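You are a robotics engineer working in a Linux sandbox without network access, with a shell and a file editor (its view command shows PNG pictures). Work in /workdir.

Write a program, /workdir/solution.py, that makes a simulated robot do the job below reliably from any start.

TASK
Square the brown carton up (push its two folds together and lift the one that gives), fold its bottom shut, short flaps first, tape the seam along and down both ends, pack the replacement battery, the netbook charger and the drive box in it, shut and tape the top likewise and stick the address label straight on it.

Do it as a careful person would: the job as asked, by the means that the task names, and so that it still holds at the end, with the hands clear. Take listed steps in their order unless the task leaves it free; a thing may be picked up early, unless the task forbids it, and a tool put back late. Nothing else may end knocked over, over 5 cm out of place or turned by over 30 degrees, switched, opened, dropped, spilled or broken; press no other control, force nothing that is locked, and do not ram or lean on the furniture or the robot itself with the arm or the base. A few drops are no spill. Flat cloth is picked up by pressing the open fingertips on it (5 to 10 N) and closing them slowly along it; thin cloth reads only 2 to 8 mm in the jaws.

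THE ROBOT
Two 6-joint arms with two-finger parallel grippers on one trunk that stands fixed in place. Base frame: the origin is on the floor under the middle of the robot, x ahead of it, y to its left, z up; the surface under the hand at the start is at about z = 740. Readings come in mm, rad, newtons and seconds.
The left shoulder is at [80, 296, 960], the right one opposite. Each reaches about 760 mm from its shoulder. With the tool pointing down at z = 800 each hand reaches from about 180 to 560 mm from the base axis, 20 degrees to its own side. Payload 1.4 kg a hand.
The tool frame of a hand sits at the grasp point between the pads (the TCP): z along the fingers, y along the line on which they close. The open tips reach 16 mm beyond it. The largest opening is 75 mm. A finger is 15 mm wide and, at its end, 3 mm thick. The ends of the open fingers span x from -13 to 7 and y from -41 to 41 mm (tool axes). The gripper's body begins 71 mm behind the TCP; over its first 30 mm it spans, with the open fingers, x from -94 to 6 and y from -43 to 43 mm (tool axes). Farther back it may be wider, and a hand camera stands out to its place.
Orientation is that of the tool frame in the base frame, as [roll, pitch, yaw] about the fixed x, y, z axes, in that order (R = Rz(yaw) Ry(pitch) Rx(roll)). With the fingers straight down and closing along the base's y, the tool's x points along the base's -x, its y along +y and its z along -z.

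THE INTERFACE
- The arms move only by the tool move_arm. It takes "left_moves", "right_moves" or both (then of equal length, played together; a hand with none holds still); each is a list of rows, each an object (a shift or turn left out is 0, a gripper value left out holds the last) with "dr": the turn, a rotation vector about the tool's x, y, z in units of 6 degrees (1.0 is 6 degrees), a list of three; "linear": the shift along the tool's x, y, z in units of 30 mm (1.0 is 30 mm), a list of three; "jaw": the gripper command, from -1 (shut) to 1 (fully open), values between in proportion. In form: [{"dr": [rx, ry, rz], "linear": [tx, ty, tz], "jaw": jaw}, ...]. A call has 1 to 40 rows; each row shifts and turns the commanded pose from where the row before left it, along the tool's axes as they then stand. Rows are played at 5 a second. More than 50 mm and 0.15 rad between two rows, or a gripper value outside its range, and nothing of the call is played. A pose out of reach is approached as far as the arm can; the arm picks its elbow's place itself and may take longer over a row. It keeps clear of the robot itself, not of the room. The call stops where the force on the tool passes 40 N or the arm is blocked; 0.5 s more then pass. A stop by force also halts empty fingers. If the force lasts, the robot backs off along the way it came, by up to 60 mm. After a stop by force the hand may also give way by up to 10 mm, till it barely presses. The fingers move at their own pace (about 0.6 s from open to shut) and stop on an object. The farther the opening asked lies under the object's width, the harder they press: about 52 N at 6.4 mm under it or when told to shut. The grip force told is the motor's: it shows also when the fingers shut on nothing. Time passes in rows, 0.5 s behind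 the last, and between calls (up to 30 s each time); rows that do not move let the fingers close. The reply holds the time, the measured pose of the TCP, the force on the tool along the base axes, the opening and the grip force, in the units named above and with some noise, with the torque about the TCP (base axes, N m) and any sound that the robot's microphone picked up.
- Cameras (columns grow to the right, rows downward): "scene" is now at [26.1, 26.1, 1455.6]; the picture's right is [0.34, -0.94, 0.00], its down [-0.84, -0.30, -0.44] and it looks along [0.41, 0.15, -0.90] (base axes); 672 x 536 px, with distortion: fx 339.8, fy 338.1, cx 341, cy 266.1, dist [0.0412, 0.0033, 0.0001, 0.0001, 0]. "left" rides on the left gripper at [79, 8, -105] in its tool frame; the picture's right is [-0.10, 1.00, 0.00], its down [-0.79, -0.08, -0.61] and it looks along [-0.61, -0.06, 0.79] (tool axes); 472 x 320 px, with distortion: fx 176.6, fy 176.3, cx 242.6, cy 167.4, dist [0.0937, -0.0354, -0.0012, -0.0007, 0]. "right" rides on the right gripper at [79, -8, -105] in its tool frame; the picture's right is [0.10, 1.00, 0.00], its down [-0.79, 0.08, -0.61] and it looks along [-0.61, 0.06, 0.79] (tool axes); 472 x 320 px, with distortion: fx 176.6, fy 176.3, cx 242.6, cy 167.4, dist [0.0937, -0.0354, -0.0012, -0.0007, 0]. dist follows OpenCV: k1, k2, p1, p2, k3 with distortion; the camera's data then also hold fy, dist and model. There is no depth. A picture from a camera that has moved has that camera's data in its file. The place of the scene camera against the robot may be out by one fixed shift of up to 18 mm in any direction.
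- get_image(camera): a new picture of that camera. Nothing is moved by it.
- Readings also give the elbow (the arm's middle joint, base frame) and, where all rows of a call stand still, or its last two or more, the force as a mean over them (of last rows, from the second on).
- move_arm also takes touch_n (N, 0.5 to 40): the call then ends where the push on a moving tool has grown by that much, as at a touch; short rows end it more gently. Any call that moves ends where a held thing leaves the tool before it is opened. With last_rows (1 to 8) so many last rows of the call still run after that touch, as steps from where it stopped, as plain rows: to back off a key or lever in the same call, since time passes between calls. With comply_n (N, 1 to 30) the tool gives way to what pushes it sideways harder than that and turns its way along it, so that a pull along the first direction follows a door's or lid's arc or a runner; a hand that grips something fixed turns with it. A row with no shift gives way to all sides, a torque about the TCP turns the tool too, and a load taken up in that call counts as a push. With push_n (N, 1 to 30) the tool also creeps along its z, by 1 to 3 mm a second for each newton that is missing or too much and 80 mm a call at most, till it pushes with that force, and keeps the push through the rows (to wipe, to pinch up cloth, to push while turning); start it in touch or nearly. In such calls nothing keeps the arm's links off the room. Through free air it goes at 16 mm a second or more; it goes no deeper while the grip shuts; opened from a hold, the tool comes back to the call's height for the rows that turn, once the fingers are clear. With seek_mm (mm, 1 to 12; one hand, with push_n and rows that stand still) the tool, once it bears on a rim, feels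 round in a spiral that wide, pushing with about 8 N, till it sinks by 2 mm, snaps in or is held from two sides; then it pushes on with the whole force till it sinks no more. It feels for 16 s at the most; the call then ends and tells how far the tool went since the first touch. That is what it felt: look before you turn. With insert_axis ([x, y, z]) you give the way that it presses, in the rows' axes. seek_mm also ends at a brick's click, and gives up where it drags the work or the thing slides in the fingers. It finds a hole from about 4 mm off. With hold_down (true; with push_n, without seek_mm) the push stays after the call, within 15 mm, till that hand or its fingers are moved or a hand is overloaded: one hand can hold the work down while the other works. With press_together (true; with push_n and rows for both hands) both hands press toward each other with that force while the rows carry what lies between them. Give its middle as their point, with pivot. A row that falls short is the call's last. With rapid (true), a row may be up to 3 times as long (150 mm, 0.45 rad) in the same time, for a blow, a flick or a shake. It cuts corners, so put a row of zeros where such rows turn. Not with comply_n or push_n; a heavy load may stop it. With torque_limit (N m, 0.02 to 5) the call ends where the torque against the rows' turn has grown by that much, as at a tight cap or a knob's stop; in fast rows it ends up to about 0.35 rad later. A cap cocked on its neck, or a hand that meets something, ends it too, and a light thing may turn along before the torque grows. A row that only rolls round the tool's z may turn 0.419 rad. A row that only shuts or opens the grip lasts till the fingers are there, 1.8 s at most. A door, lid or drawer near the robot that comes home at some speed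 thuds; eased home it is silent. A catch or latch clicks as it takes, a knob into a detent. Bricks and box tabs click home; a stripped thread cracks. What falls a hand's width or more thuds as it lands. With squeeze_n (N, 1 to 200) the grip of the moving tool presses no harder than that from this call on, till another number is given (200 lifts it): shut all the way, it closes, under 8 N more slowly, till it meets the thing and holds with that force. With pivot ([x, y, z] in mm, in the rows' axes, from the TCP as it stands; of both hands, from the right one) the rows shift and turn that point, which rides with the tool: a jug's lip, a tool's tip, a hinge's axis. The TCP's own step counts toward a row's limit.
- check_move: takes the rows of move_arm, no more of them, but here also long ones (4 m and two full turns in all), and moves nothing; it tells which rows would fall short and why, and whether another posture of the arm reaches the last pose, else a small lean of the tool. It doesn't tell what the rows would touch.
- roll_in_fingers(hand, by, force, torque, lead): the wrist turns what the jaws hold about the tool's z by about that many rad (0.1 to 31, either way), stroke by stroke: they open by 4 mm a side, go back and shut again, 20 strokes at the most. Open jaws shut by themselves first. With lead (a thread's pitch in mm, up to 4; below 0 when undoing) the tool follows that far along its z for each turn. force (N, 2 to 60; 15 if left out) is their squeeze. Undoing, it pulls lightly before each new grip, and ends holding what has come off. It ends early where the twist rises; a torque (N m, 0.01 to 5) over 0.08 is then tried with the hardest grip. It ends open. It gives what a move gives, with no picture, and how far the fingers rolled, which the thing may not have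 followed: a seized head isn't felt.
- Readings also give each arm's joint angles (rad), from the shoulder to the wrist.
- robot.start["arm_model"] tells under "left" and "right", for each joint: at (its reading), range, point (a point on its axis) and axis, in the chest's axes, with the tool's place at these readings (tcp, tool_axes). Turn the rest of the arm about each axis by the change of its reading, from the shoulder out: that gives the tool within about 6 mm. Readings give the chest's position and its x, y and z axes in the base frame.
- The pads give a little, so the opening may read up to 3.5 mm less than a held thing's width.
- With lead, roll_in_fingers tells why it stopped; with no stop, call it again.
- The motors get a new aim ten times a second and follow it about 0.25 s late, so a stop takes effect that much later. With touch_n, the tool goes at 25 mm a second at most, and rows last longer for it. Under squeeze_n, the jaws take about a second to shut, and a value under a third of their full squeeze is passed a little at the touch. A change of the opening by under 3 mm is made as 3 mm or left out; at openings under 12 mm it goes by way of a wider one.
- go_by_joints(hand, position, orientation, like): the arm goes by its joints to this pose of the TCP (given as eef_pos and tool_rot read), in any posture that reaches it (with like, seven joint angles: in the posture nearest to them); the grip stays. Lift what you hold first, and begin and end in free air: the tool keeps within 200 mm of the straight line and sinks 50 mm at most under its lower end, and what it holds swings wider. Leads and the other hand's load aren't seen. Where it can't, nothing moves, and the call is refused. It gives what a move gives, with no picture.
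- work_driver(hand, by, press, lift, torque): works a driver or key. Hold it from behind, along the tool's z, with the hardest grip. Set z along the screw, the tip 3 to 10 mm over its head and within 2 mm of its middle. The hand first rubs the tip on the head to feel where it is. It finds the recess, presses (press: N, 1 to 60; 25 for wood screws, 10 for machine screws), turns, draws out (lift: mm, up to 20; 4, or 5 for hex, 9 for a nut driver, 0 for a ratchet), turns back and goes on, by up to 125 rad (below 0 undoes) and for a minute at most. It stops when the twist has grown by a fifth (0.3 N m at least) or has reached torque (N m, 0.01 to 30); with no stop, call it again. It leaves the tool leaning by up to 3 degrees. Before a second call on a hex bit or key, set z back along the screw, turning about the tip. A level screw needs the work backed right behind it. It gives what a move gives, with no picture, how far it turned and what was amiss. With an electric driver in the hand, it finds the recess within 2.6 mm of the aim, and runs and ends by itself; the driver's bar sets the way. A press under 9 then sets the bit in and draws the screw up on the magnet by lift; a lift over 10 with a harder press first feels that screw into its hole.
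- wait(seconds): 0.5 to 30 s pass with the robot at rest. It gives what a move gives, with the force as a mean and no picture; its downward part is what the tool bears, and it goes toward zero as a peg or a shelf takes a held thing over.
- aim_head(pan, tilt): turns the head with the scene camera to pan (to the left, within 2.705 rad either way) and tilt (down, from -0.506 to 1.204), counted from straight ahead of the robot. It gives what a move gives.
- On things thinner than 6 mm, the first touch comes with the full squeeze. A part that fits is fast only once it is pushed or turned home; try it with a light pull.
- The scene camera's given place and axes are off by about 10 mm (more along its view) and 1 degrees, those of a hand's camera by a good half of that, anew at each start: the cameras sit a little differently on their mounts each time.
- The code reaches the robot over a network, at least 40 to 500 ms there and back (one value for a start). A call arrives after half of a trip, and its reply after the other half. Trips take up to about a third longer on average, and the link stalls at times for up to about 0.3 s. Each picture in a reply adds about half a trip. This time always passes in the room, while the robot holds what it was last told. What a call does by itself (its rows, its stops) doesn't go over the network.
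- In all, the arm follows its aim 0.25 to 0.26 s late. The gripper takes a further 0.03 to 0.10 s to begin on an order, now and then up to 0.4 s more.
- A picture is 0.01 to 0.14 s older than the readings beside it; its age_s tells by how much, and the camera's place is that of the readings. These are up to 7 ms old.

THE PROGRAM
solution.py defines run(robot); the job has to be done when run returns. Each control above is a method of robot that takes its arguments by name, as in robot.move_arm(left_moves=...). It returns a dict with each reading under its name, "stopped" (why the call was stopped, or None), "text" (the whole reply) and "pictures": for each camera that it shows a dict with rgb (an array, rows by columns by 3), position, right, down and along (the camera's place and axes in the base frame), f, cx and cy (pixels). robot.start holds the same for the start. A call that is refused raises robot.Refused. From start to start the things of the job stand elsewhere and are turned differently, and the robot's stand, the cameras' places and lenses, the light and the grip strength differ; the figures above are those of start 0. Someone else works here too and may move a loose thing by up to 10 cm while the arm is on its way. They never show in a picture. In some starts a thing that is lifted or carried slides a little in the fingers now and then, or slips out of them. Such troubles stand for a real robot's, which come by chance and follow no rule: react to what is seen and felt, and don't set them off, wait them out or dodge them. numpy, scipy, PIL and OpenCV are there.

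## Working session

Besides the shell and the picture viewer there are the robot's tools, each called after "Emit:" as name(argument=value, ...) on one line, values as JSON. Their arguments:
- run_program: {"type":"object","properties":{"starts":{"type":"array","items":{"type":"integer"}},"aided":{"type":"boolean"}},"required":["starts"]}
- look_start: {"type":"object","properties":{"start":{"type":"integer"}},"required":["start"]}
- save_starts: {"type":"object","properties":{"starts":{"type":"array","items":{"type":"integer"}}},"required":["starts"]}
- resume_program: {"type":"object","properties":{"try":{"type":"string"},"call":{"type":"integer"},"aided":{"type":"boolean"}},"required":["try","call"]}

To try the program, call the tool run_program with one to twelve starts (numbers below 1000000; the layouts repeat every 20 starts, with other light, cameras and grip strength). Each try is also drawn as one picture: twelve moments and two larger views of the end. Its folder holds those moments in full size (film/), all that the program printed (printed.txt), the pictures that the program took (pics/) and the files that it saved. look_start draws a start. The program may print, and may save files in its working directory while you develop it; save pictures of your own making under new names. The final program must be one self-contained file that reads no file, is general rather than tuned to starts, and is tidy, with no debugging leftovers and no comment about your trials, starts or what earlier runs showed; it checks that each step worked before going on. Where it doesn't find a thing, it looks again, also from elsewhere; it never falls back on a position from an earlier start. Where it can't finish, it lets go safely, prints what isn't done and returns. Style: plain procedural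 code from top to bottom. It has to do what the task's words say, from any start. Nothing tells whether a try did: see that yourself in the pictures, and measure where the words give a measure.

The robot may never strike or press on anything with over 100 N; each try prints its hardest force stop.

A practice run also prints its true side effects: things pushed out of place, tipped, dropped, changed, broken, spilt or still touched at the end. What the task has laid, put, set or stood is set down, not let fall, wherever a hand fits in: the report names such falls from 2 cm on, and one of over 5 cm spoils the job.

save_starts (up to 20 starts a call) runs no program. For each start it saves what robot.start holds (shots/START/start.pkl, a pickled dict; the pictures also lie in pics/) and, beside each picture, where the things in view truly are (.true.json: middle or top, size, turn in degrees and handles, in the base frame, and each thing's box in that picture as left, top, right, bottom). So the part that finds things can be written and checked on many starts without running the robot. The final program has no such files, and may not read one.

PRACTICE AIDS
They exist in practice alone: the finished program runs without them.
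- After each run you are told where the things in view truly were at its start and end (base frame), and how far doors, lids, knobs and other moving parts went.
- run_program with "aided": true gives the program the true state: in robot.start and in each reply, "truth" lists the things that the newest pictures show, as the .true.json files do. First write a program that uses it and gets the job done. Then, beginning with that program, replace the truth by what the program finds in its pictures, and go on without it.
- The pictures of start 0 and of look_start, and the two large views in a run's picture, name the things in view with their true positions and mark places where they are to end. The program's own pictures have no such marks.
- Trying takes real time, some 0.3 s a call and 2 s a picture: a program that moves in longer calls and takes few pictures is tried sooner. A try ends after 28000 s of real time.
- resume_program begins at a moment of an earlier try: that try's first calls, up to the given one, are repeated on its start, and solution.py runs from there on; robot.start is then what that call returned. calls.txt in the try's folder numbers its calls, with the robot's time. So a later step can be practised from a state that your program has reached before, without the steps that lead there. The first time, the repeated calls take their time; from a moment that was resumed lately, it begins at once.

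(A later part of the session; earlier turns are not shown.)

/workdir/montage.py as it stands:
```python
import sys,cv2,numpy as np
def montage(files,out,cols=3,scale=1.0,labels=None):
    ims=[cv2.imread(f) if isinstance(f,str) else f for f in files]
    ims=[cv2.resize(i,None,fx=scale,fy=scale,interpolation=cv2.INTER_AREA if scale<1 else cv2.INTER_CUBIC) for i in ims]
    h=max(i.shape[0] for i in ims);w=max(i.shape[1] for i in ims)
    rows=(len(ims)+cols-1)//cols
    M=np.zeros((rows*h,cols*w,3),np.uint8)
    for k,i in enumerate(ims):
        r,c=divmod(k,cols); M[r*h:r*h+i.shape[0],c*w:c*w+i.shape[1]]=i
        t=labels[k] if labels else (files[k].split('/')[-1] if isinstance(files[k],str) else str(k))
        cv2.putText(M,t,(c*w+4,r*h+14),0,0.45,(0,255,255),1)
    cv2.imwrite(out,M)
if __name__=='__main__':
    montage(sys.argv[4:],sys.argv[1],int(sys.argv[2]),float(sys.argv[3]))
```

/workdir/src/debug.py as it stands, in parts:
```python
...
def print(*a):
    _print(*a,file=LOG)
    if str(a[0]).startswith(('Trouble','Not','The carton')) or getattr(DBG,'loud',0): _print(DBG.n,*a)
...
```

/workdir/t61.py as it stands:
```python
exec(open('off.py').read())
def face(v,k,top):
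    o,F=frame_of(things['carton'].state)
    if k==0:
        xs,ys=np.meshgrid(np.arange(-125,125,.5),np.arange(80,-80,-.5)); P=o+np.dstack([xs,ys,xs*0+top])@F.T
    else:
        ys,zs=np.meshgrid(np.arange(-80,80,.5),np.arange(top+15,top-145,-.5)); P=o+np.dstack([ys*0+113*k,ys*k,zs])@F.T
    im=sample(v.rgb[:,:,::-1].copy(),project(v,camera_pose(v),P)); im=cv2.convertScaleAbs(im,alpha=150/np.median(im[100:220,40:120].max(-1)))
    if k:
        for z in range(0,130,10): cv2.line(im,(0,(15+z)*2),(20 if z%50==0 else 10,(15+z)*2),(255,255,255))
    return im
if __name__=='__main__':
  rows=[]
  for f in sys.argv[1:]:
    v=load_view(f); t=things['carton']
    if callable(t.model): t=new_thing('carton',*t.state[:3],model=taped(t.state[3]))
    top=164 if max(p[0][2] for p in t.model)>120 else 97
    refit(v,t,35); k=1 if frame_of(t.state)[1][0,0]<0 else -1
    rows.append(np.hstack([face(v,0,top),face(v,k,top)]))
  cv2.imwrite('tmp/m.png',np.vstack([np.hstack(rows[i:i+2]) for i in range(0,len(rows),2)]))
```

View /workdir/tmp/m1.png

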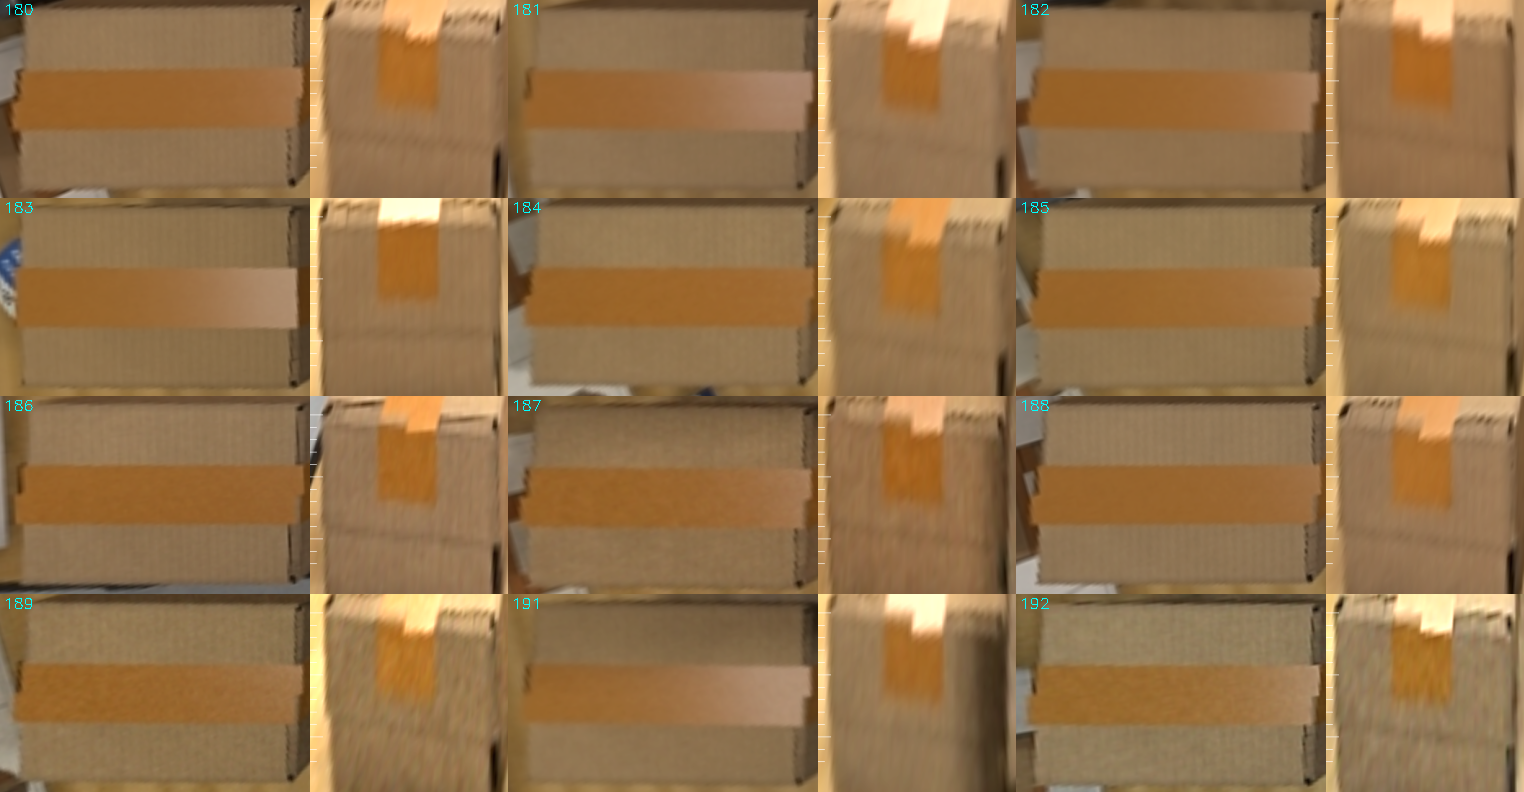

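View /workdir/tmp/m2.png

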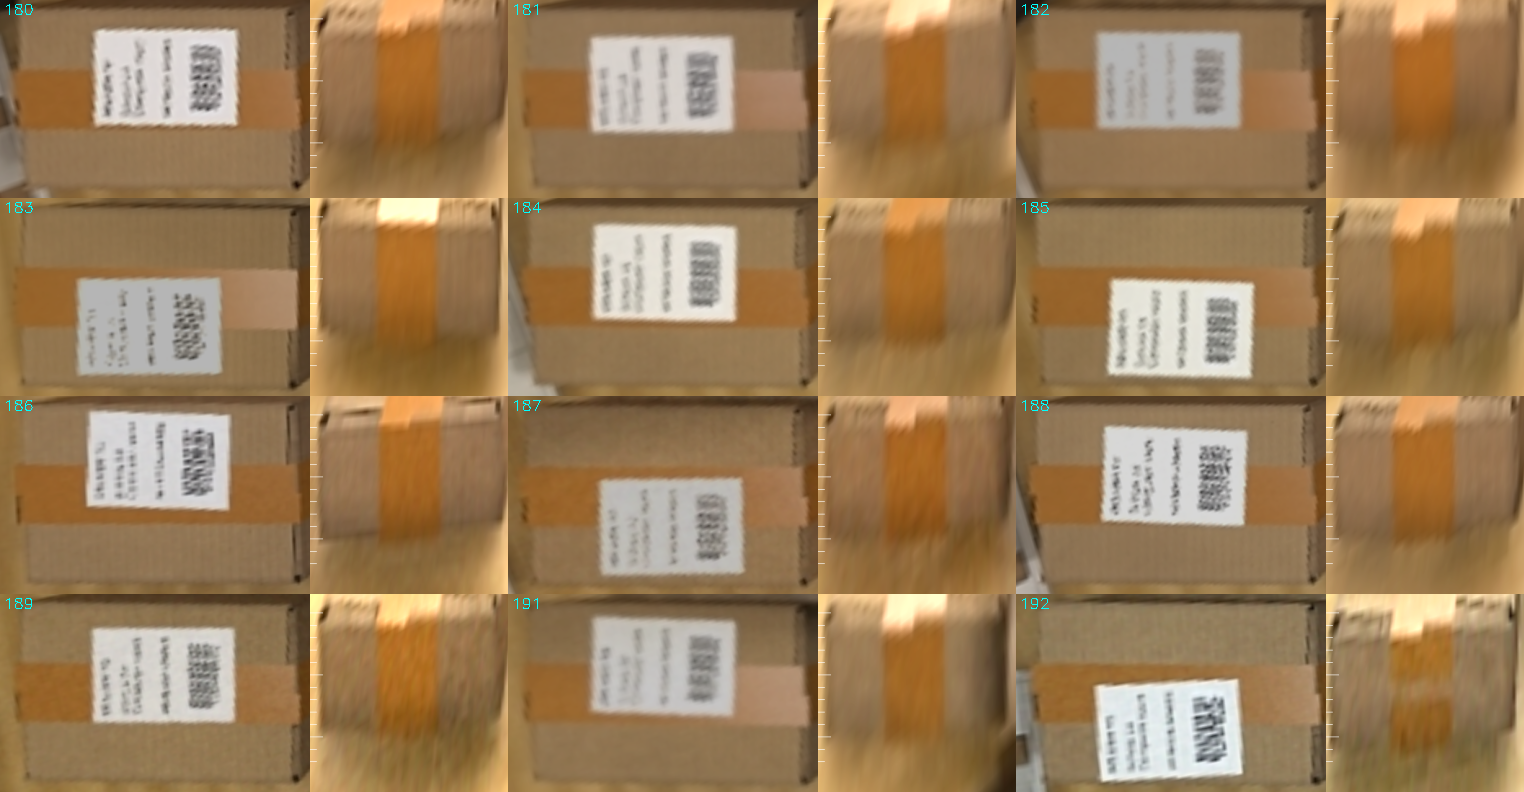

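```bash
cd /workdir
cat src/tape.py
```

```text
# ---------------------------------------------------------------- taping
# The tape is laid along +x of the standing carton's frame: up the first end wall, over the top and down the last.

ROLLER = vec(141, -50.3, 29)        # its middle, in the gun's frame

# The roller's stops: its place along the seam and over the top, the handle's rise in degrees, and its push along and up in N.
UP_THE_FIRST_END = [(-140, -36, 78, 0, 0), (-134, -36, 78, 0, 0), (-126, -36, 78, 1, 0), (-125, -36, 78, 6, 0), (-125, -26, 76, 6, 1),
                    (-125, -13, 74, 5, 1), (-126, -11, 73, 0, 1), (-126, 18, 72, 0, 0), (-102, 19, 70, 0, 0), (-97, 13, 70, 0, -1),
                    (-95, 12, 69, 1, -6), (-85, 12, 68, 1, -11)]
ALONG_THE_TOP = [(-55, 12, 65, 1, -11), (-20, 12, 60, 1, -11), (15, 12, 55, 1, -11), (55, 12, 49, 1, -11)]
DOWN_THE_LAST_END = [(85, 12, 45, 1, -10), (98, 12, 44, 1, -6), (100, 13, 43, 0, -1), (112, 17, 42, 0, 0), (130, 12, 42, 0, 0),
                     (129, -14, 42, 0, 0), (125, -17, 42, -1, 0), (125, -19, 42, -6, 0), (125, -32, 43, -6, -1), (125, -44, 44, -6, -1),
                     (126, -42, 46, -1, 0), (127, -40, 58, -1, 0), (135, -40, 72, 0, 0), (160, -35, 72, 0, 0)]


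def gun_grip(lean, camera_side, x):
    """A hand's pose on the gun's handle, in the gun's frame."""
    return vec(x, -18, 29), tool_axes(turn(-Y, lean) @ -Z, X * camera_side)


TURNING_GRIPS = [gun_grip(lean, side, x) for side in (-1, 1) for lean, x in ((15, -52), (25, -52), (5, -57), (-5, -63))]

# Orientations with a finger on each long flap.
ASTRIDE = np.array([turn(Y, lean) @ tool_axes(-Z, X * side) for lean in range(-45, 46, 15) for side in (1, -1)])


def rolling(grip, roller, elevation):
    """The hand that holds the gun with its roller at a place and its handle raised by an angle."""
    axes = turn(-Y, elevation) @ axes_of(-X, Z, Y)
    return roller + axes @ (grip[0] - ROLLER), axes @ grip[1]


def tape_poses(grip, top):
    """The hand at the turning points of a run of tape."""
    points = ((-138, -40, 78), (-125, -40, 78), (-125, 12, 72), (-85, 12, 68), (-20, 12, 60),
              (55, 12, 49), (100, 12, 44), (125, 12, 43), (125, -48, 44), (135, -48, 72))
    return [rolling(grip, vec(x, 0, top + z), elevation) for x, z, elevation in points]


def with_gun(grip):
    return imagined(bot.arms["right"], holds=held_balls(MODELS["gun"], grip, 40), jaw=22)


def holding_push(state, top, first):
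    """The holding hand pushes against the roller, lest the carton tip; harder to hold the flaps down too, and on the empty carton."""
    return frame_of(state)[1] @ vec(-1.5 if first else 4, 0, -9 - 4 * first - 3 * (top > 120))


def holder(state, top, grip, first):
    """The ease and the pose of the left hand that holds the carton down for the first or the second half of the run.

    It stays near the seam, or the roller's push would turn the carton about it."""
    if first:
        tilt, camera_side, along = grid_of(range(15, 61, 5), (1, -1), range(0, 81, 10)).T
        poses = tip_pose(np.c_[along, 0 * along, top + 0 * along], turn(Y, tilt) @ tool_axes(-Z, X * camera_side[:, None]))
    else:
        R = tools((20, 35, 50, 62), 30, 45)
        poses = on_spots([vec(x, y, top - 3) for x, y in ((-90, 0), (-60, 0), (-75, -20), (-75, -45))], R)
    arm, stages = with_gun(grip), tape_poses(grip, top)
    partner = body(arm, joints_for(arm, *placed(state, stacked(stages[:4] if first else stages[5:])))[0]).reshape(-1, 4)
    ease = np.minimum(*[ease_of(bot.arms["left"], placed(state, raised(poses, z)), (), partner, 40 * first, ITEMS + ("carton", "gun"))
                        for z in (0, 50)])
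    ease = np.min([ease, box_gap(balls_at(poses, HAND), part(Z * top / 2, (113, 73, top / 2), CARD)).min(1) + 5,
                   pressing_ease(bot.arms["left"], placed(state, poses), holding_push(state, top, first))], axis=0)
    k = np.argmax(np.minimum(ease, 15) - tilt_of(poses[1]) / 10 - np.abs(poses[0] + poses[1] @ TIP)[:, 1] / 5)
    return ease[k], (poses[0][k], poses[1][k])


def work_place():
    """Where the long flaps are best folded and taped, and the grip on the gun for it."""
    states = grid_of(range(380, 501, 15), range(-200, 141, 20), range(140, 181, 5))
    clear, in_way = room_for(states, balls_of([part(Z * 40, (113, 73, 40), CARD)]))
    grips = [gun_grip(lean, 1, -38) for lean in (0, 10, 20)]
    ease = np.array([least_ease(with_gun(grip), states, tape_poses(grip, 164) + tape_poses(grip, 97), 22, (), ("gun",))
                     for grip in grips])
    score = np.minimum(np.minimum(ease.max(0), clear - 5), 20) - in_way / 2 - np.abs(states[:, 2] - 150 - states[:, 1].clip(0) / 6) / 12
    score -= (states[:, 1] + 350 - bot.table[1]).clip(0) / 30
    options, flat = [], things["carton"]
    for _ in range(40):
        k = score.argmax()
        grip = grips[ease[:, k].argmax()]
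        new_thing("carton", *states[k], model=taped(94))
        rest = min([label_plan()[0] + 5] + [holder(states[k], top, grip, first)[0] for first in (True, False) for top in (164, 97)])
        options.append((min(ease[:, k].max(), clear[k], rest, 14) - len(options) / 20, states[k], grip))
        score = score - (14 - min(rest, 14)) * np.exp(-apart(states, states[k]) / 25) / 2 - 99 * (apart(states, states[k]) == 0)
        if options[-1][0] > 12:
            break
    things["carton"] = flat
    return max(options, key=lambda option: option[0])[1:]


def lifting_ease(states, grip):
    poses = placed(states, grip)
    return np.minimum(*[ease_of(bot.arms["right"], backed(poses, by), ("table",), NOBODY, 50, ITEMS + ("gun", "carton"))
                        for by in (0, 55)])


def turning_ease(starts, ends):
    """For each of the turning grips, how well it takes the gun from some states to others."""
    return np.array([np.minimum(lifting_ease(starts, grip), lifting_ease(ends, grip)) for grip in TURNING_GRIPS])


def gun_home():
    return things["gun"].state if bot.home is None else bot.home


def gun_room(states):
    """How much room the gun has in each of some states. It keeps off the work place, and off the table's unseen part on the right."""
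    balls = placed_balls(states, balls_of(MODELS["gun"], 40))
    work = part(vec(*bot.work[:2], TABLE), (150, 120, 99), CARD, 1, turn(Z, bot.work[2]))
    return np.min([box_gap(balls, work), gaps(balls, skip=ITEMS + ("gun", "carton", "table")), on_table(balls) + 40,
                   balls[..., 1] - gun_home()[1] + 195], axis=(0, 2))


def ready_place():
    """Where the gun is laid, turned to the left, so that the hand can take it the way it needs for taping."""
    home = gun_home()
    states = home + grid_of(range(-120, 61, 15), range(-60, 61, 15), range(20, 111, 10))
    ease = np.min([lifting_ease(states, bot.grip), turning_ease(home[None], states).max(0), gun_room(states)], axis=0)
    return states[np.argmax(np.minimum(ease, 20) - apart(states, home) / 30)]


def take_gun(grip):
    left, right = bot.arms.values()
    park(left)
    if not any(take(right, "gun", grip, 50, vec(21.5), 200, (4.5, vec(20, 0, 29))) for _ in range(4)):
        raise Trouble("the tape gun could not be gripped")
    if bot.home is None:
        bot.home = right.held.state
    go(right, *raised(right.goal, 40), step=8)


def turn_gun(goal):
    """Lay the gun down in another state. Where it has fallen badly, it is first drawn nearer or laid down on the way."""
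    for _ in range(5):
        now = things["gun"].state
        stop, ease = goal, turning_ease(now[None], goal[None])[:, 0]
        if ease.max() < 0:
            stops = goal + grid_of(range(-60, 91, 30), range(-60, 61, 30), range(-180, 180, 20))
            eases = np.minimum(turning_ease(now[None], stops), np.minimum(turning_ease(stops, goal[None]).max(0), gun_room(stops)))
            stop, ease = stops[eases.max(0).argmax()], eases[:, eases.max(0).argmax()]
        if ease.max() < 0:
            on_hub = [vec(35 + x, 9 + y, 55) for x, y in ((-22, 0), (22, 0), (0, 22), (0, -22))]
            slide("gun", np.r_[now[:2] + unit(gun_home()[:2] - now[:2]) * 110, now[2]], on_hub, 0, 7)
            continue
        clear_zone(placed_balls(stop, balls_of(MODELS["gun"])))
        take_gun(TURNING_GRIPS[np.minimum(ease, 25).argmax()])
        put_down(bot.arms["right"], stop)
        if stop is goal:
            return
    raise Trouble("the tape gun is out of reach")


def run_roller(state, top, grip, stops, off, rips):
    """Take the roller through some of its stops.

    off is by how much the pressed roller has been found to run beside its command; it is kept up to date, and so is the carton's place.
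    The tape is heard to rip off its roll while it is being laid; rips counts this for the first end, the top and the last end."""
    right = bot.arms["right"]
    for last, stop in zip(stops, stops[1:]):
        (origin, axes), push = frame_of(state), vec(stop[3], 0, stop[4])
        steps = np.linspace(last[:3], stop[:3], int(size((vec(*stop) - last)[:3] * vec(1, 1, 2)) / 5) + 3)[1:]
        path = [placed(state, rolling(grip, vec(x, 0, top + z) - off, elevation)) for x, z, elevation in steps]
        bot.heard = ""
        stopped = follow((right, path, axes @ push), learn=False, rest=2)
        rips[1 + (stop[0] > 120) - (stop[0] < -120)] += bot.heard.count("rip")
        rips[1] *= "snap" not in bot.heard or stop[0] > 120
        p, R = pose_of(right)
        error = (p + R @ right.point - origin) @ axes - vec(stop[0], 0, top + stop[1])
        if stopped or size(error) > 22:
            raise Trouble("the tape gun ran off its way")
        off += 0.5 * error * (np.abs(push) < 3) * (size(push) >= 3)
        state[:2] += axes[:2, 0] * error[0] * 0.5 * (abs(push[0]) >= 3)


def can_be_taped(state, top):
    rolling_ease = least_ease(with_gun(bot.grip), state[None, :3], tape_poses(bot.grip, top), 22, (), ("gun",))[0]
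    holding_ease = min(holder(state[:3], top, bot.grip, first)[0] for first in (True, False))
    return apart(state, bot.work) < 14 or min(rolling_ease, holding_ease) > 2


def first_in_reach(arm, poses):
    return poses[np.minimum(ease_of(arm, stacked(poses), without=("carton",)), 5).argmax()]


def tape():
    """Hold the long flaps shut and run a strip of tape along their seam and down both ends."""
    left, right = bot.arms.values()
    carton = things["carton"]
    if carton.model is not standing:
        return
    if carton.state[6:8].mean() > 70:
        tell_apart(carton.state, [(standing, (carton.state[3], 90, 90, angle, angle, 0)) for angle in (52, 90)])
        carton = things["carton"]
    carton.state[2] = facing(bot.work, carton.state)[2]
    top, grip = carton.state[3] + 3, bot.grip
    if not can_be_taped(carton.state, top):
        clear_zone(swept(carton.state, bot.work, (113, 73, 30)))
        slide("carton", bot.work, [Z * (top + 12)], 60, 4, ASTRIDE)
    if lifting_ease(things["gun"].state[None], grip)[0] < 0:
        turn_gun(ready_place())
    take_gun(grip)
    for _ in range(3):
        state = carton.state[:3].copy()
        if not can_be_taped(state, top):
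            raise Trouble("the carton is out of the tape gun's reach")
        first, second = (placed(state, holder(state, top, grip, first)[1]) for first in (True, False))
        travel(right, first_in_reach(right, [placed(state, rolling(grip, vec(-150, 0, top + z), 75)) for z in (25, 10, -5, -20, -35)]))
        left.jaw = 68
        reach_to(left, first_in_reach(left, [raised(first, z) for z in (78, 68, 58, 50)]))
        if still_there("carton"):
            break
    else:
        raise Trouble("the carton does not stay in its place")
    go(left, *raised(first, 36), step=8)
    left.jaw = 30
    stopped = follow((left, line(left.goal, first, 5), -Z * 7), ramp=68, learn=False)
    stopped = stopped or press(left, [first] * 5, holding_push(state, top, True), slack=True)
    if stopped or lag(left) > 24 or abs(pose_of(left)[0][2] - first[0][2]) > 12:
        raise Trouble("the long flaps could not be held shut")
    carton.state[6:8] = 90
    settle(right)
    grip = grip_seen(right, "gun", grip, ("right", "left", "scene"))
    right.point = (ROLLER - grip[0]) @ grip[1]
    for x, z in ((-150, -56), (-140, -36)):
        go(right, *placed(state, rolling(grip, vec(x, 0, top + z), 78)), step=7)
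    off, rips = np.zeros((2, 3))
    run_roller(state, top, grip, UP_THE_FIRST_END, off, rips)
    let_off(left, Z * 45)
    left.jaw = 0
    park(left)
    run_roller(state, top, grip, UP_THE_FIRST_END[-1:] + ALONG_THE_TOP, off, rips)
    reach_to(left, raised(second, 30))
    go(left, *second, step=6, learn=False)
    press(left, [second] * 5, holding_push(state, top, False), slack=True)
    run_roller(state, top, grip, ALONG_THE_TOP[-1:] + DOWN_THE_LAST_END, off, rips)
    right.point = TIP
    let_off(left, Z * 50)
    park(left)
    carton.state[:3], right.held.grip = state, grip
    bot.rips = np.maximum(bot.rips, rips)
    if (bot.rips < (1, 5, 2)).any():
        raise Trouble("the tape did not stick all the way")
    bot.rips = np.zeros(3)
    new_thing("carton", *state, model=taped(top - 3))
    put_down(right, right.held.state)
    locate("carton")
```

```bash
cd /workdir; ls runs/108_start192 | head -40; grep -n -i "rip\|tape\|STEP\|ck" runs/108_start192/log.txt | head -60; cat runs/108_start192/printed.txt | head -30
```

```text
calls.txt
ck_1.pkl
ck_10.pkl
ck_11.pkl
ck_12.pkl
ck_13.pkl
ck_14.pkl
ck_15.pkl
ck_16.pkl
ck_2.pkl
ck_3.pkl
ck_4.pkl
ck_5.pkl
ck_6.pkl
ck_7.pkl
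ck_8.pkl
ck_9.pkl
ck_survey.pkl
film
film.png
leads.txt
log.txt
pics
printed.txt
solution.py
v006_scene.pkl
v006_scene.png
v009_left.pkl
v009_left.png
v012_left.pkl
v012_left.png
v015_left.pkl
v015_left.png
v018_left.pkl
v018_left.png
v021_left.pkl
v021_left.png
v024_left.pkl
v024_left.png
v027_left.pkl
3:== checkpoint survey call 63
9:== checkpoint 1 call 65
14:  [79] grip_seen battery [-0. -0. -2.] [-0. -0. -0.]
19:  [100] grip_seen charger [ 1. -0. -1.] [-0.  3. -0.]
24:  [123] grip_seen drive box [-3. -0. -1.] [ 0. -1.  0.]
28:== checkpoint 2 call 132
39:== checkpoint 3 call 191
46:== checkpoint 4 call 217
55:== checkpoint 5 call 273
63:== checkpoint 6 call 352
64:===== 6 lay the tape gun ready t 860.0
68:  [372] grip_seen gun [-0. -0.  0.] [ 0. -2. -0.]
72:== checkpoint 7 call 380
73:===== 7 tape the bottom t 918.2
79:  [412] grip_seen gun [0. 0. 0.] [-1.  1. -1.]
80:  [417] heard: rip
81:  [419] heard: rip
82:  [424] heard: rip
84:  [429] heard: rip, rip
85:  [430] heard: rip, rip
86:  [431] heard: rip, rip
87:  [432] heard: rip, rip
89:  [440] heard: rip, rip
90:  [441] heard: rip
91:  [447] heard: rip
92:  [448] heard: rip
93:  [449] heard: rip
96:  [459] grip_seen gun [ 1.  0. -4.] [-0.  4. -1.]
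101:== checkpoint 8 call 471
108:  [488] grip_seen drive box [-1. -0.  2.] [-0. -0.  0.]
119:== checkpoint 9 call 538
125:== checkpoint 10 call 565
126:===== 10 pack it t 1408.7
130:  [604] grip_seen battery [ 1.  0. -3.] [ 0. -0.  0.]
133:  [625] pack_item battery [-0. 32.] True
136:  [640] grip_seen charger [-1. -0.  0.] [-0. -1. -0.]
139:  [649] pack_item charger [-58. -13.] False
141:  [668] grip_seen charger [-3.  0. -2.] [-0. -1. -0.]
143:  [683] pack_item charger [-58. -13.] True
145:  [700] grip_seen drive box [-0.  0. -0.] [ 0. -1. -1.]
149:  [713] pack_item drive box [ 50. -18.] True
151:== checkpoint 11 call 713
157:== checkpoint 12 call 743
166:== checkpoint 13 call 806
167:===== 13 tape the top t 1949.6
171:  [839] grip_seen gun [-2.  0. -1.] [-1.  1. -0.]
172:  [844] heard: rip
173:  [845] heard: rip
174:  [846] heard: rip
175:  [851] heard: rip
176:  [852] heard: rip
178:  [856] heard: rip
179:  [857] heard: rip, rip
180:  [858] heard: rip
181:  [858] STOP stopped in row 14 (right hand): the arm was blocked; the commanded pose is now the measured one
182:  [861] heard: rip, rip
183:  [861] STOP stopped in row 15 (right hand): the arm was blocked; the commanded pose is now the measured one
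186:  [871] heard: rip
187:  [872] heard: rip
188:  [878] heard: rip
997 The carton is done
```

```bash
cd /workdir; sed -n 167,215p runs/108_start192/log.txt | cut -c1-200; cat t94.py; ls runs/108_start192/film
```

```text
===== 13 tape the top t 1949.6
  [810] refit leaflet scene 0.48 [701.9 238.3 -91.1]
  [810] refit leaflet scene 0.49 [700.2 238.2 -91.2]
  [818] take gun right True 21.9
  [839] grip_seen gun [-2.  0. -1.] [-1.  1. -0.]
  [844] heard: rip
  [845] heard: rip
  [846] heard: rip
  [851] heard: rip
  [852] heard: rip
  [852] run_roller [-2. -3.  7.] [3. 2. 0.] r [1. 0. 5.]
  [856] heard: rip
  [857] heard: rip, rip
  [858] heard: rip
  [858] STOP stopped in row 14 (right hand): the arm was blocked; the commanded pose is now the measured one
  [861] heard: rip, rip
  [861] STOP stopped in row 15 (right hand): the arm was blocked; the commanded pose is now the measured one
  [863] run_roller [-4. -5.  7.] [3. 8. 0.] r [1. 3. 9.]
  [868] settle l [ 3. -1.  6.]
  [871] heard: rip
  [872] heard: rip
  [878] heard: rip
  [879] heard: rip
  [884] run_roller [-1. -4.  4.] [ 3. 10.  2.] r [-0.  2.  5.]
  [887] heard: snap
  [890] grip_seen gun [ 1.  0. -3.] [-0.  3. -1.]
  [895] set_down r [-1. -2. -0.]
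  [898] put_down right [ 329.3 -368.5   39.7]
  [901] refit carton scene 0.54 [412.8  58.9 175. ]
#901 done
== checkpoint 14 call 901
===== 14 put the tape gun back t 2197.3
  [903] refit leaflet scene 0.46 [701.2 238.3 -91.3]
  [903] refit leaflet scene 0.48 [699.8 238.2 -91.5]
  [903] refit carton scene 0.54 [410.5  59.1 173.9]
  [914] take gun right True 21.9
  [918] grip_seen gun [ 0. -0.  0.] [ 0. -1. -0.]
  [923] set_down r [-2. -0. -1.]
  [926] put_down right [ 356.6 -338.4   -1. ]
#926 done
== checkpoint 15 call 926
===== 15 stick the label on t 2250.4
  [929] refit leaflet scene 0.47 [700.  238.1 -91.7]
  [929] refit leaflet scene 0.49 [698.5 238.1 -91.8]
  [929] refit carton scene 0.56 [409.9  60.  174.6]
  [929] label_plan 14 left -1 35 [  0. -22.  90.] 35.0
  [929] label_plan 14 left -1 35 [  0. -22.  90.] 35.0
  [940] take_label 0.4
  [944] refit carton scene 0.56 [410.5  55.7 175. ]
"""t94.py RUN CK: rectified top + near wall at the last scene view before a checkpoint, for all starts of a run"""
__name__='x'; exec(open('t61.py').read())
rows=[]
for d in sorted(glob.glob(f'runs/{sys.argv[1]}_start*')):
    try: n=pickle.load(open(f'{d}/ck_{sys.argv[2]}.pkl','rb'))['n']
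    except Exception: continue
    f=max((f for f in glob.glob(d+'/v*_scene.pkl') if int(f.split('/v')[1][:-10])<=n),key=lambda f:int(f.split('/v')[1][:-10]))
    v=load_view(f); t=things['carton']
    top=164 if max(p[0][2] for p in t.model)>120 else 97
    refit(v,t,35); k=1 if frame_of(t.state)[1][0,0]<0 else -1
    im=cv2.resize(np.hstack([face(v,0,top),face(v,k,top)]),None,fx=.62,fy=.62,interpolation=cv2.INTER_AREA); cv2.putText(im,d[-3:],(3,14),0,.5,(255,255,0)); rows.append(im)
while len(rows)%3: rows.append(rows[0]*0)
cv2.imwrite(sys.argv[3],np.vstack([np.hstack(rows[i:i+3]) for i in range(0,len(rows),3)]))
00_0s.png
01_123s.png
02_476s.png
03_721s.png
04_1103s.png
05_1338s.png
06_1474s.png
07_1749s.png
08_1962s.png
09_2198s.png
10_2427s.png
11_2436s.png
```

```bash
cd /workdir; for s in 180 181 182 183 184 185 186 187 188 189 191 192; do echo "== $s"; awk '/===== 7 |===== 13 /{f=1} /checkpoint (8|14) /{f=0; print ""} f' runs/108_start$s/log.txt | grep -i "heard\|STOP\|Trouble\|=====\|^$" | sed 's/stopped in row [0-9]* (right hand): the arm was blocked.*/B/; s/ *\[[0-9]*\] //; s/heard: //; s/=====.*t [0-9.]*/##/' | tr '\n' '|' | cut -c1-600; echo; done
```

```text
== 180
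##|rip|rip|rip|rip, rip|rip, rip|rip, rip|rip|rip, rip|rip|rip|rip|snap||##|rip|rip|rip|rip|rip|rip, rip|rip, rip|rip, rip|rip|rip|rip|rip|snap||

== 181
##|rip|rip|rip|rip|rip|rip|STOP B|rip, rip|rip|rip|rip|rip|rip|snap||##|rip|rip|rip|rip|rip|STOP B|rip|STOP B|rip, rip|STOP B|rip|STOP B|rip|rip|rip|rip|snap||

== 182
##|rip|rip|rip|rip|rip|rip|rip, rip|rip, rip|rip, rip|rip|rip|rip|rip|snap||##|rip|rip|rip|rip|rip|rip|rip, rip|rip|rip, rip|rip|rip|rip|rip|snap||

== 183
##|rip|rip|rip|rip|rip|rip|rip|rip, rip|rip|rip|rip|rip|rip|snap||##|Trouble: the tape did not stick all the way|STOP stopped in row 25 (right hand): the held thing left the tool; the commanded pose is now the measured one|rip|rip|rip|rip|rip|rip, rip|rip, rip|rip, rip|rip|rip|rip|rip|snap||

== 184
##|rip|rip|rip|rip|rip|rip, rip|rip, rip|rip, rip|rip, rip|rip|rip|rip|rip|snap||##|rip|rip|rip|rip|rip|rip|rip|rip, rip|rip|rip|rip|rip|rip|snap, rip|snap||

== 185
##|rip|rip|rip|rip|rip|rip, rip|rip, rip|rip, rip|rip, rip|rip|rip|rip|rip|snap||##|rip|rip|rip|rip|rip|rip|rip|rip, rip|rip|rip|rip|rip|rip|snap||

== 186
##|rip|rip|rip|rip|rip|rip, rip|STOP B|rip|STOP B|rip|rip|rip|rip|rip|snap||##|rip|rip|rip|rip|rip|rip|STOP B|rip, rip|STOP B|rip, rip|STOP B|rip|rip|rip|rip|rip, snap, rip|snap||

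== 187
##|rip|rip|rip|rip|rip, rip|rip, rip|rip, rip|rip, rip|rip|rip|snap|Trouble: the tape did not stick all the way|rip|rip|rip|rip|rip|rip, rip|rip, rip|rip, rip|rip, rip|rip|rip|rip|rip|snap||##|rip|rip|rip|rip|rip|rip|rip, rip|rip|rip|rip|rip|rip|snap||

== 188
##|rip|rip|rip|rip, rip|rip, rip|rip, rip|STOP B|rip, rip|STOP B|rip|rip|rip|rip|rip|snap||##|rip|rip|rip|rip|rip|rip, rip|STOP B|rip|STOP B|rip, rip|STOP B|rip|rip|rip|rip|rip|snap||

== 189
##|rip|rip|rip|rip|rip|rip, rip|STOP B|rip, rip|STOP B|rip, rip|rip|rip|rip|rip|rip|snap||##|rip|rip|rip|rip|rip|rip|rip, rip|STOP B|rip, rip|rip|rip|rip|rip|rip|snap||

== 191
##|rip|rip|rip|rip|rip|rip, rip|rip, rip|rip, rip|rip, rip|rip|rip|rip|rip|snap||##|rip|rip|rip|rip|rip|rip|rip, rip|STOP B|rip, rip|rip|rip|rip|rip|rip|snap||

== 192
##|rip|rip|rip|rip, rip|rip, rip|rip, rip|rip, rip|rip, rip|rip|rip|rip|rip|snap||##|rip|rip|rip|rip|rip|rip|rip, rip|rip|STOP B|rip, rip|STOP B|rip|rip|rip|rip|snap||
```

```bash
cd /workdir; cat t61.py; ls runs/108_start192/v*scene.png | tail -8; python - <<'E'
import cv2
im=cv2.imread('runs/108_start192/film/11_2436s.png'); print(im.shape)
im=cv2.imread('runs/108_start192/film.png'); print(im.shape)
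E
```

```text
exec(open('off.py').read())
def face(v,k,top):
    o,F=frame_of(things['carton'].state)
    if k==0:
        xs,ys=np.meshgrid(np.arange(-125,125,.5),np.arange(80,-80,-.5)); P=o+np.dstack([xs,ys,xs*0+top])@F.T
    else:
        ys,zs=np.meshgrid(np.arange(-80,80,.5),np.arange(top+15,top-145,-.5)); P=o+np.dstack([ys*0+113*k,ys*k,zs])@F.T
    im=sample(v.rgb[:,:,::-1].copy(),project(v,camera_pose(v),P)); im=cv2.convertScaleAbs(im,alpha=150/np.median(im[100:220,40:120].max(-1)))
    if k:
        for z in range(0,130,10): cv2.line(im,(0,(15+z)*2),(20 if z%50==0 else 10,(15+z)*2),(255,255,255))
    return im
if __name__=='__main__':
  rows=[]
  for f in sys.argv[1:]:
    v=load_view(f); t=things['carton']
    if callable(t.model): t=new_thing('carton',*t.state[:3],model=taped(t.state[3]))
    top=164 if max(p[0][2] for p in t.model)>120 else 97
    refit(v,t,35); k=1 if frame_of(t.state)[1][0,0]<0 else -1
    rows.append(np.hstack([face(v,0,top),face(v,k,top)]))
  cv2.imwrite('tmp/m.png',np.vstack([np.hstack(rows[i:i+2]) for i in range(0,len(rows),2)]))
runs/108_start192/v827_scene.png
runs/108_start192/v839_scene.png
runs/108_start192/v901_scene.png
runs/108_start192/v903_scene.png
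runs/108_start192/v929_scene.png
runs/108_start192/v944_scene.png
runs/108_start192/v995_scene.png
runs/108_start192/v997_scene.png
(400, 640, 3)
(1000, 1280, 3)
```

```bash
cd /workdir; export OMP_NUM_THREADS=1 OPENBLAS_NUM_THREADS=1; python t61.py runs/108_start192/v901_scene.pkl runs/108_start192/v997_scene.pkl runs/108_start192/v471_scene.pkl runs/108_start192/v565_scene.pkl 2>&1 | tail -5; ls runs/108_start192/v5*scene.png
```

```text
  [901] refit carton scene 0.54 [412.8  58.9 175. ]
  [997] refit carton scene 0.48 [410.9  60.3 174.1]
  [471] refit carton scene 0.49 [406.8  55.9 174.4]
  [565] refit carton scene 0.43 [364.5  24.1 260.6]
runs/108_start192/v500_scene.png
runs/108_start192/v510_scene.png
runs/108_start192/v522_scene.png
runs/108_start192/v536_scene.png
runs/108_start192/v538_scene.png
runs/108_start192/v540_scene.png
runs/108_start192/v545_scene.png
runs/108_start192/v565_scene.png
runs/108_start192/v567_scene.png
runs/108_start192/v573_scene.png
runs/108_start192/v586_scene.png
runs/108_start192/v597_scene.png
```

View /workdir/runs/108_start192/film.png

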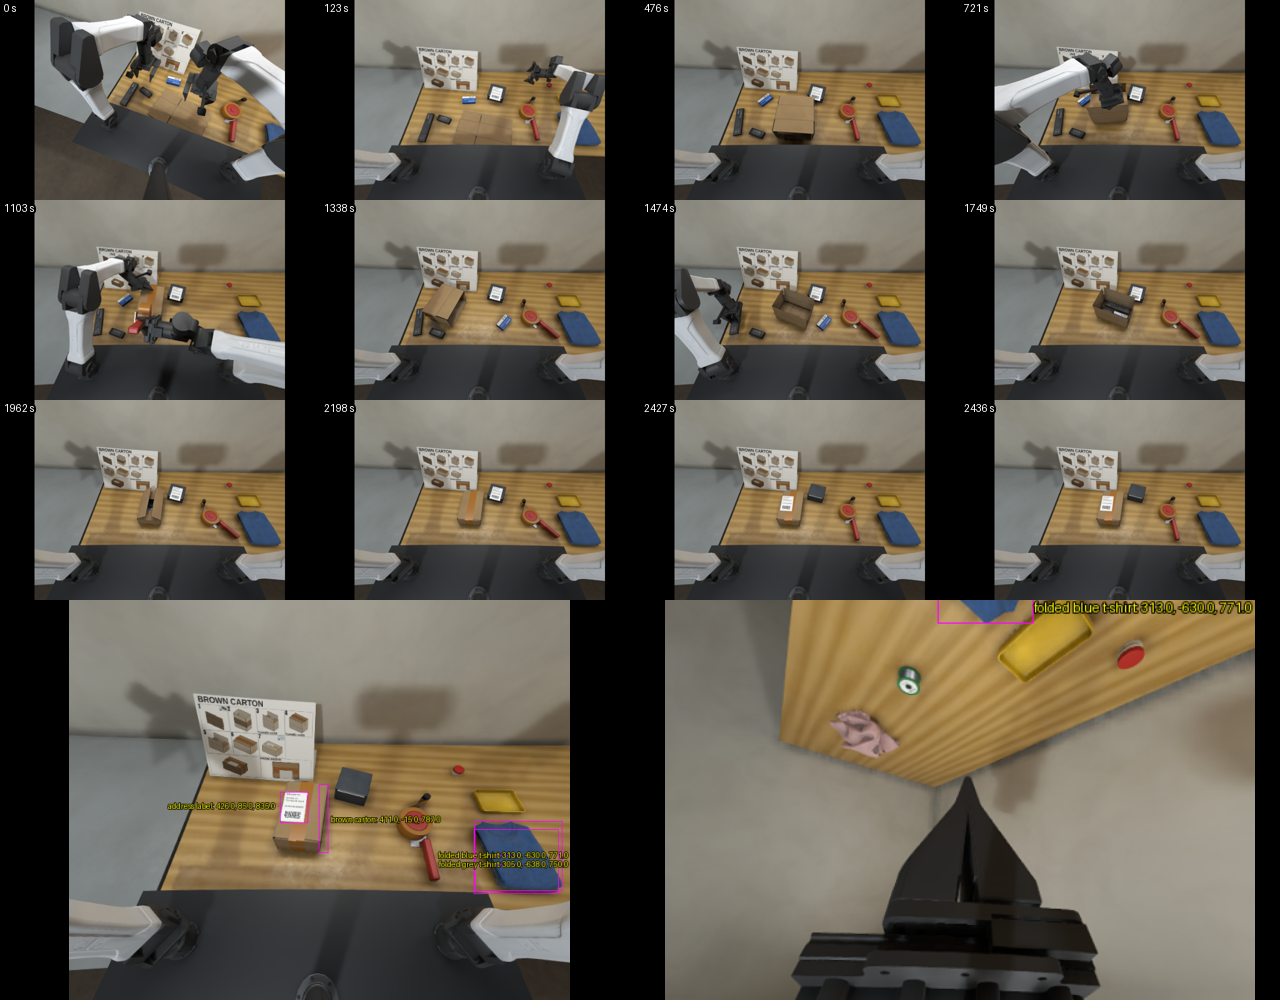

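View /workdir/tmp/m.png

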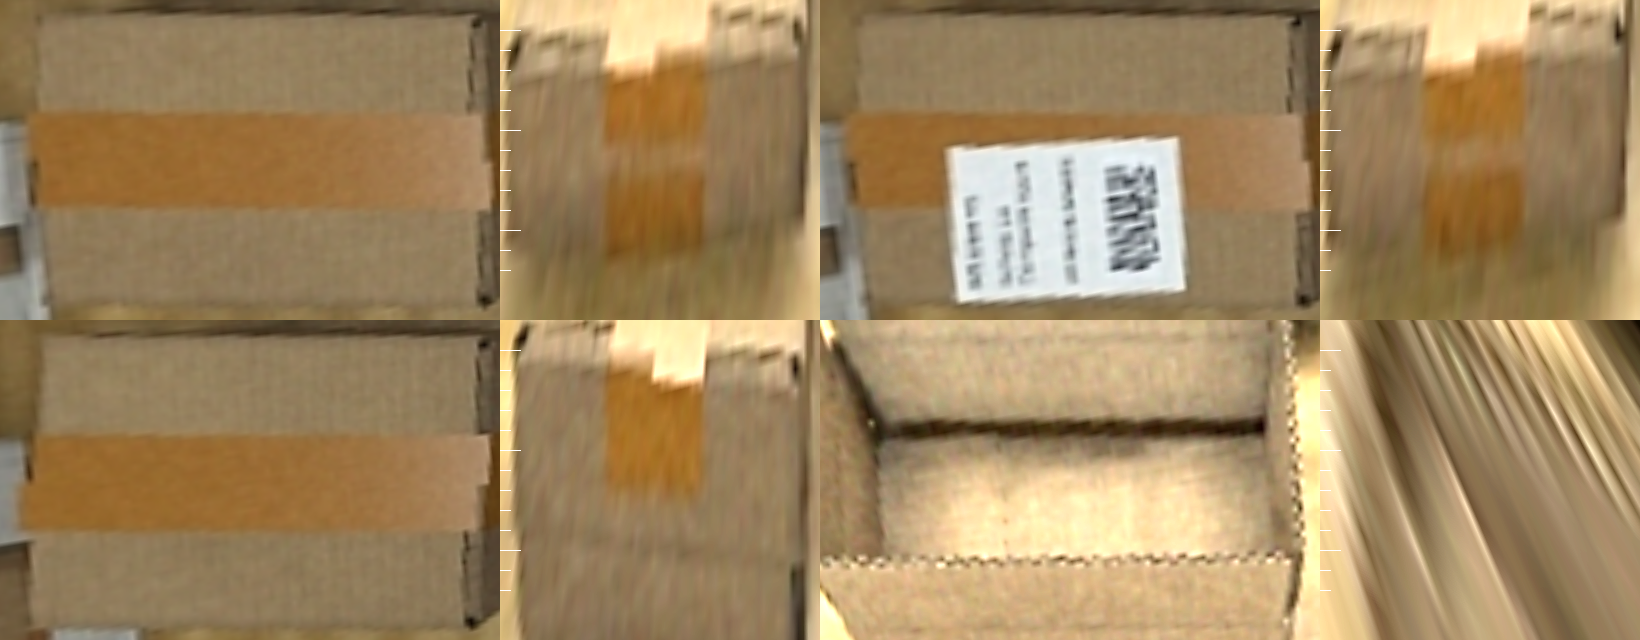

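```bash
cd /workdir; ls tmp | grep -i leaf; ls runs/108_start192/v0*png | head -30
```

```text
runs/108_start192/v006_scene.png
runs/108_start192/v009_left.png
runs/108_start192/v012_left.png
runs/108_start192/v015_left.png
runs/108_start192/v018_left.png
runs/108_start192/v021_left.png
runs/108_start192/v024_left.png
runs/108_start192/v027_left.png
runs/108_start192/v030_left.png
runs/108_start192/v033_left.png
runs/108_start192/v038_right.png
runs/108_start192/v041_right.png
runs/108_start192/v044_right.png
runs/108_start192/v047_right.png
runs/108_start192/v050_right.png
runs/108_start192/v053_right.png
runs/108_start192/v056_right.png
runs/108_start192/v059_right.png
runs/108_start192/v062_right.png
runs/108_start192/v065_scene.png
runs/108_start192/v067_scene.png
runs/108_start192/v072_left.png
runs/108_start192/v079_left.png
runs/108_start192/v088_left.png
runs/108_start192/v093_left.png
```

```bash
cd /workdir; python montage.py tmp/m3.png 4 0.8 runs/108_start192/v0{09,12,15,18,21,24,27,30,33}_left.png runs/108_start192/v0{38,41,44}_right.png
```

```text
(no output)
```

View /workdir/tmp/m3.png

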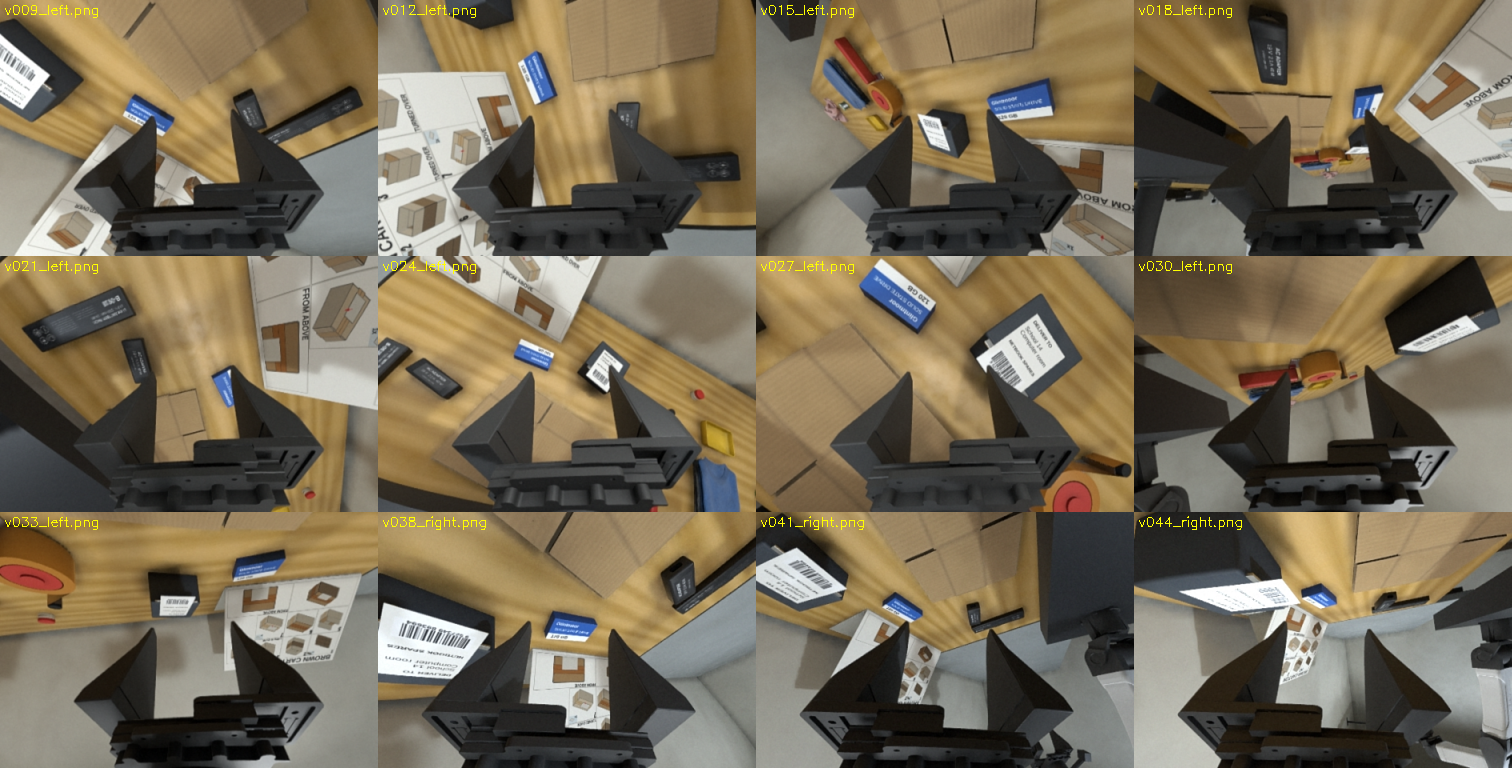

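```bash
cd /workdir; grep -n -B6 -A6 "force on\|40 N\|passed" runs/108_start186/log.txt | cut -c1-200 | head -40; echo ------; grep -n -B8 -A10 "would meet" runs/108_start187/log.txt | cut -c1-240; echo -----; awk '/===== 12 /{f=1} /checkpoint 13 /{f=0} f' runs/108_start180/log.txt | cut -c1-200
```

```text
8-#66 done
9-== checkpoint 1 call 66
10-===== 1 make room t 161.8
11-  [68] best_move battery -9 left [512. 212.  33.] [577.  179.   93.1]
12-  [68] best_move drive box -24 right [589.  68.  74.] [277.  203.  104.2]
13-  [72] refit drive box right 0.49 [593.5  71.3  73.1]
14:  [74] STOP stopped in row 8 (right hand): the force on the tool passed its limit at 40 N (the readings are from after the stop); the commanded pose is now the measured one
15-  [77] take drive box right False 75.1
16-  [77] best_move drive box -999 None [593.  71.  73.] None
17-  [83] settle l [-4.  0. -8.]
18-  [94] slide drive box [533.5  71.3  73.1] [535.9  68.8  72.7]
19-  [94] best_move drive box -16 left [536.  69.  73.] [277.  203.  102.7]
20-  [98] refit drive box left 0.54 [537.2  68.6  72.7]
------
193-  [973] put_down right [ 490.2 -480.1   17.6]
194-#973 done
195-== checkpoint 15 call 973
196-===== 15 stick the label on t 2264.9
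197-  [976] label_plan 13 right 1 35 [  0. -22.  90.] 35.0
198-  [976] label_plan 13 right 1 35 [  0. -22.  90.] 35.0
199-  [989] take_label 0.4
200-  [996] refit carton scene 0.60 [406.6 -22.6 161.1]
201:  [1007] right hand out of reach, approached as far as the arm can: row 6 (row 6: the arm would meet the other arm; short by 14.0 mm and 0.035 rad)
202:  [1009] right hand out of reach, approached as far as the arm can: row 2 (row 2: the arm would meet the other arm; short by 14.0 mm and 0.017 rad)
203:  [1011] right hand out of reach, approached as far as the arm can: row 2 (row 2: the arm would meet the other arm; short by 10.0 mm and 0.052 rad)
204:Trouble: the right arm was stopped on its way: row 2 (row 2: the arm would meet the other arm; short by 10.0 mm and 0.052 rad)
205-  [1018] label_plan 13 right 1 35 [  0. -22.  90.] 35.0
206-  [1018] label_plan 13 right 1 35 [  0. -22.  90.] 35.0
207-  [1024] refit feeder right 0.42 [ 699.7 -246.6 -109.3]
208-  [1044] take_label 0.0
209-  [1048] refit carton scene 0.55 [409.  -19.5 162.8]
210-  [1100] refit label scene 0.99 [410.1   1.1 248.2]
211-#1100 done
212-== checkpoint 16 call 1100
213-The carton is done
-----
===== 12 fold the top's long flaps t 1568.2
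  [730] refit leaflet scene 0.55 [707.  205.4 -86.2]
  [747] drag [425.  80. 165.] [417.6  81.8 345.6  94.   79.4  83.5   0.4  -1.7  -2.8]
  [773] crease 2 92 [79.4 83.5 53.  -1.7]
  [776] settle l [ 0.  1. -1.] r [ -9. -13. -17.]
  [781] STOP stopped in row 4 (right hand): the arm was blocked; the commanded pose is now the measured one
  [786] STOP stopped in row 4 (right hand): the arm was blocked; the commanded pose is now the measured one
  [789] STOP stopped in row 4 (right hand): the arm was blocked; the commanded pose is now the measured one
  [794] crease 3 92 [79.4 83.5 53.   0. ]
Trouble: a long flap did not go down
  [799] refit leaflet scene 0.51 [705.9 205.3 -86.1]
  [822] drag [425.  80. 165.] [426.4  74.9 345.5  94.   85.6  84.6  50.   -1.   -2.8]
  [849] crease 3 92 [85.6 84.6 50.  53. ]
#850 done
```

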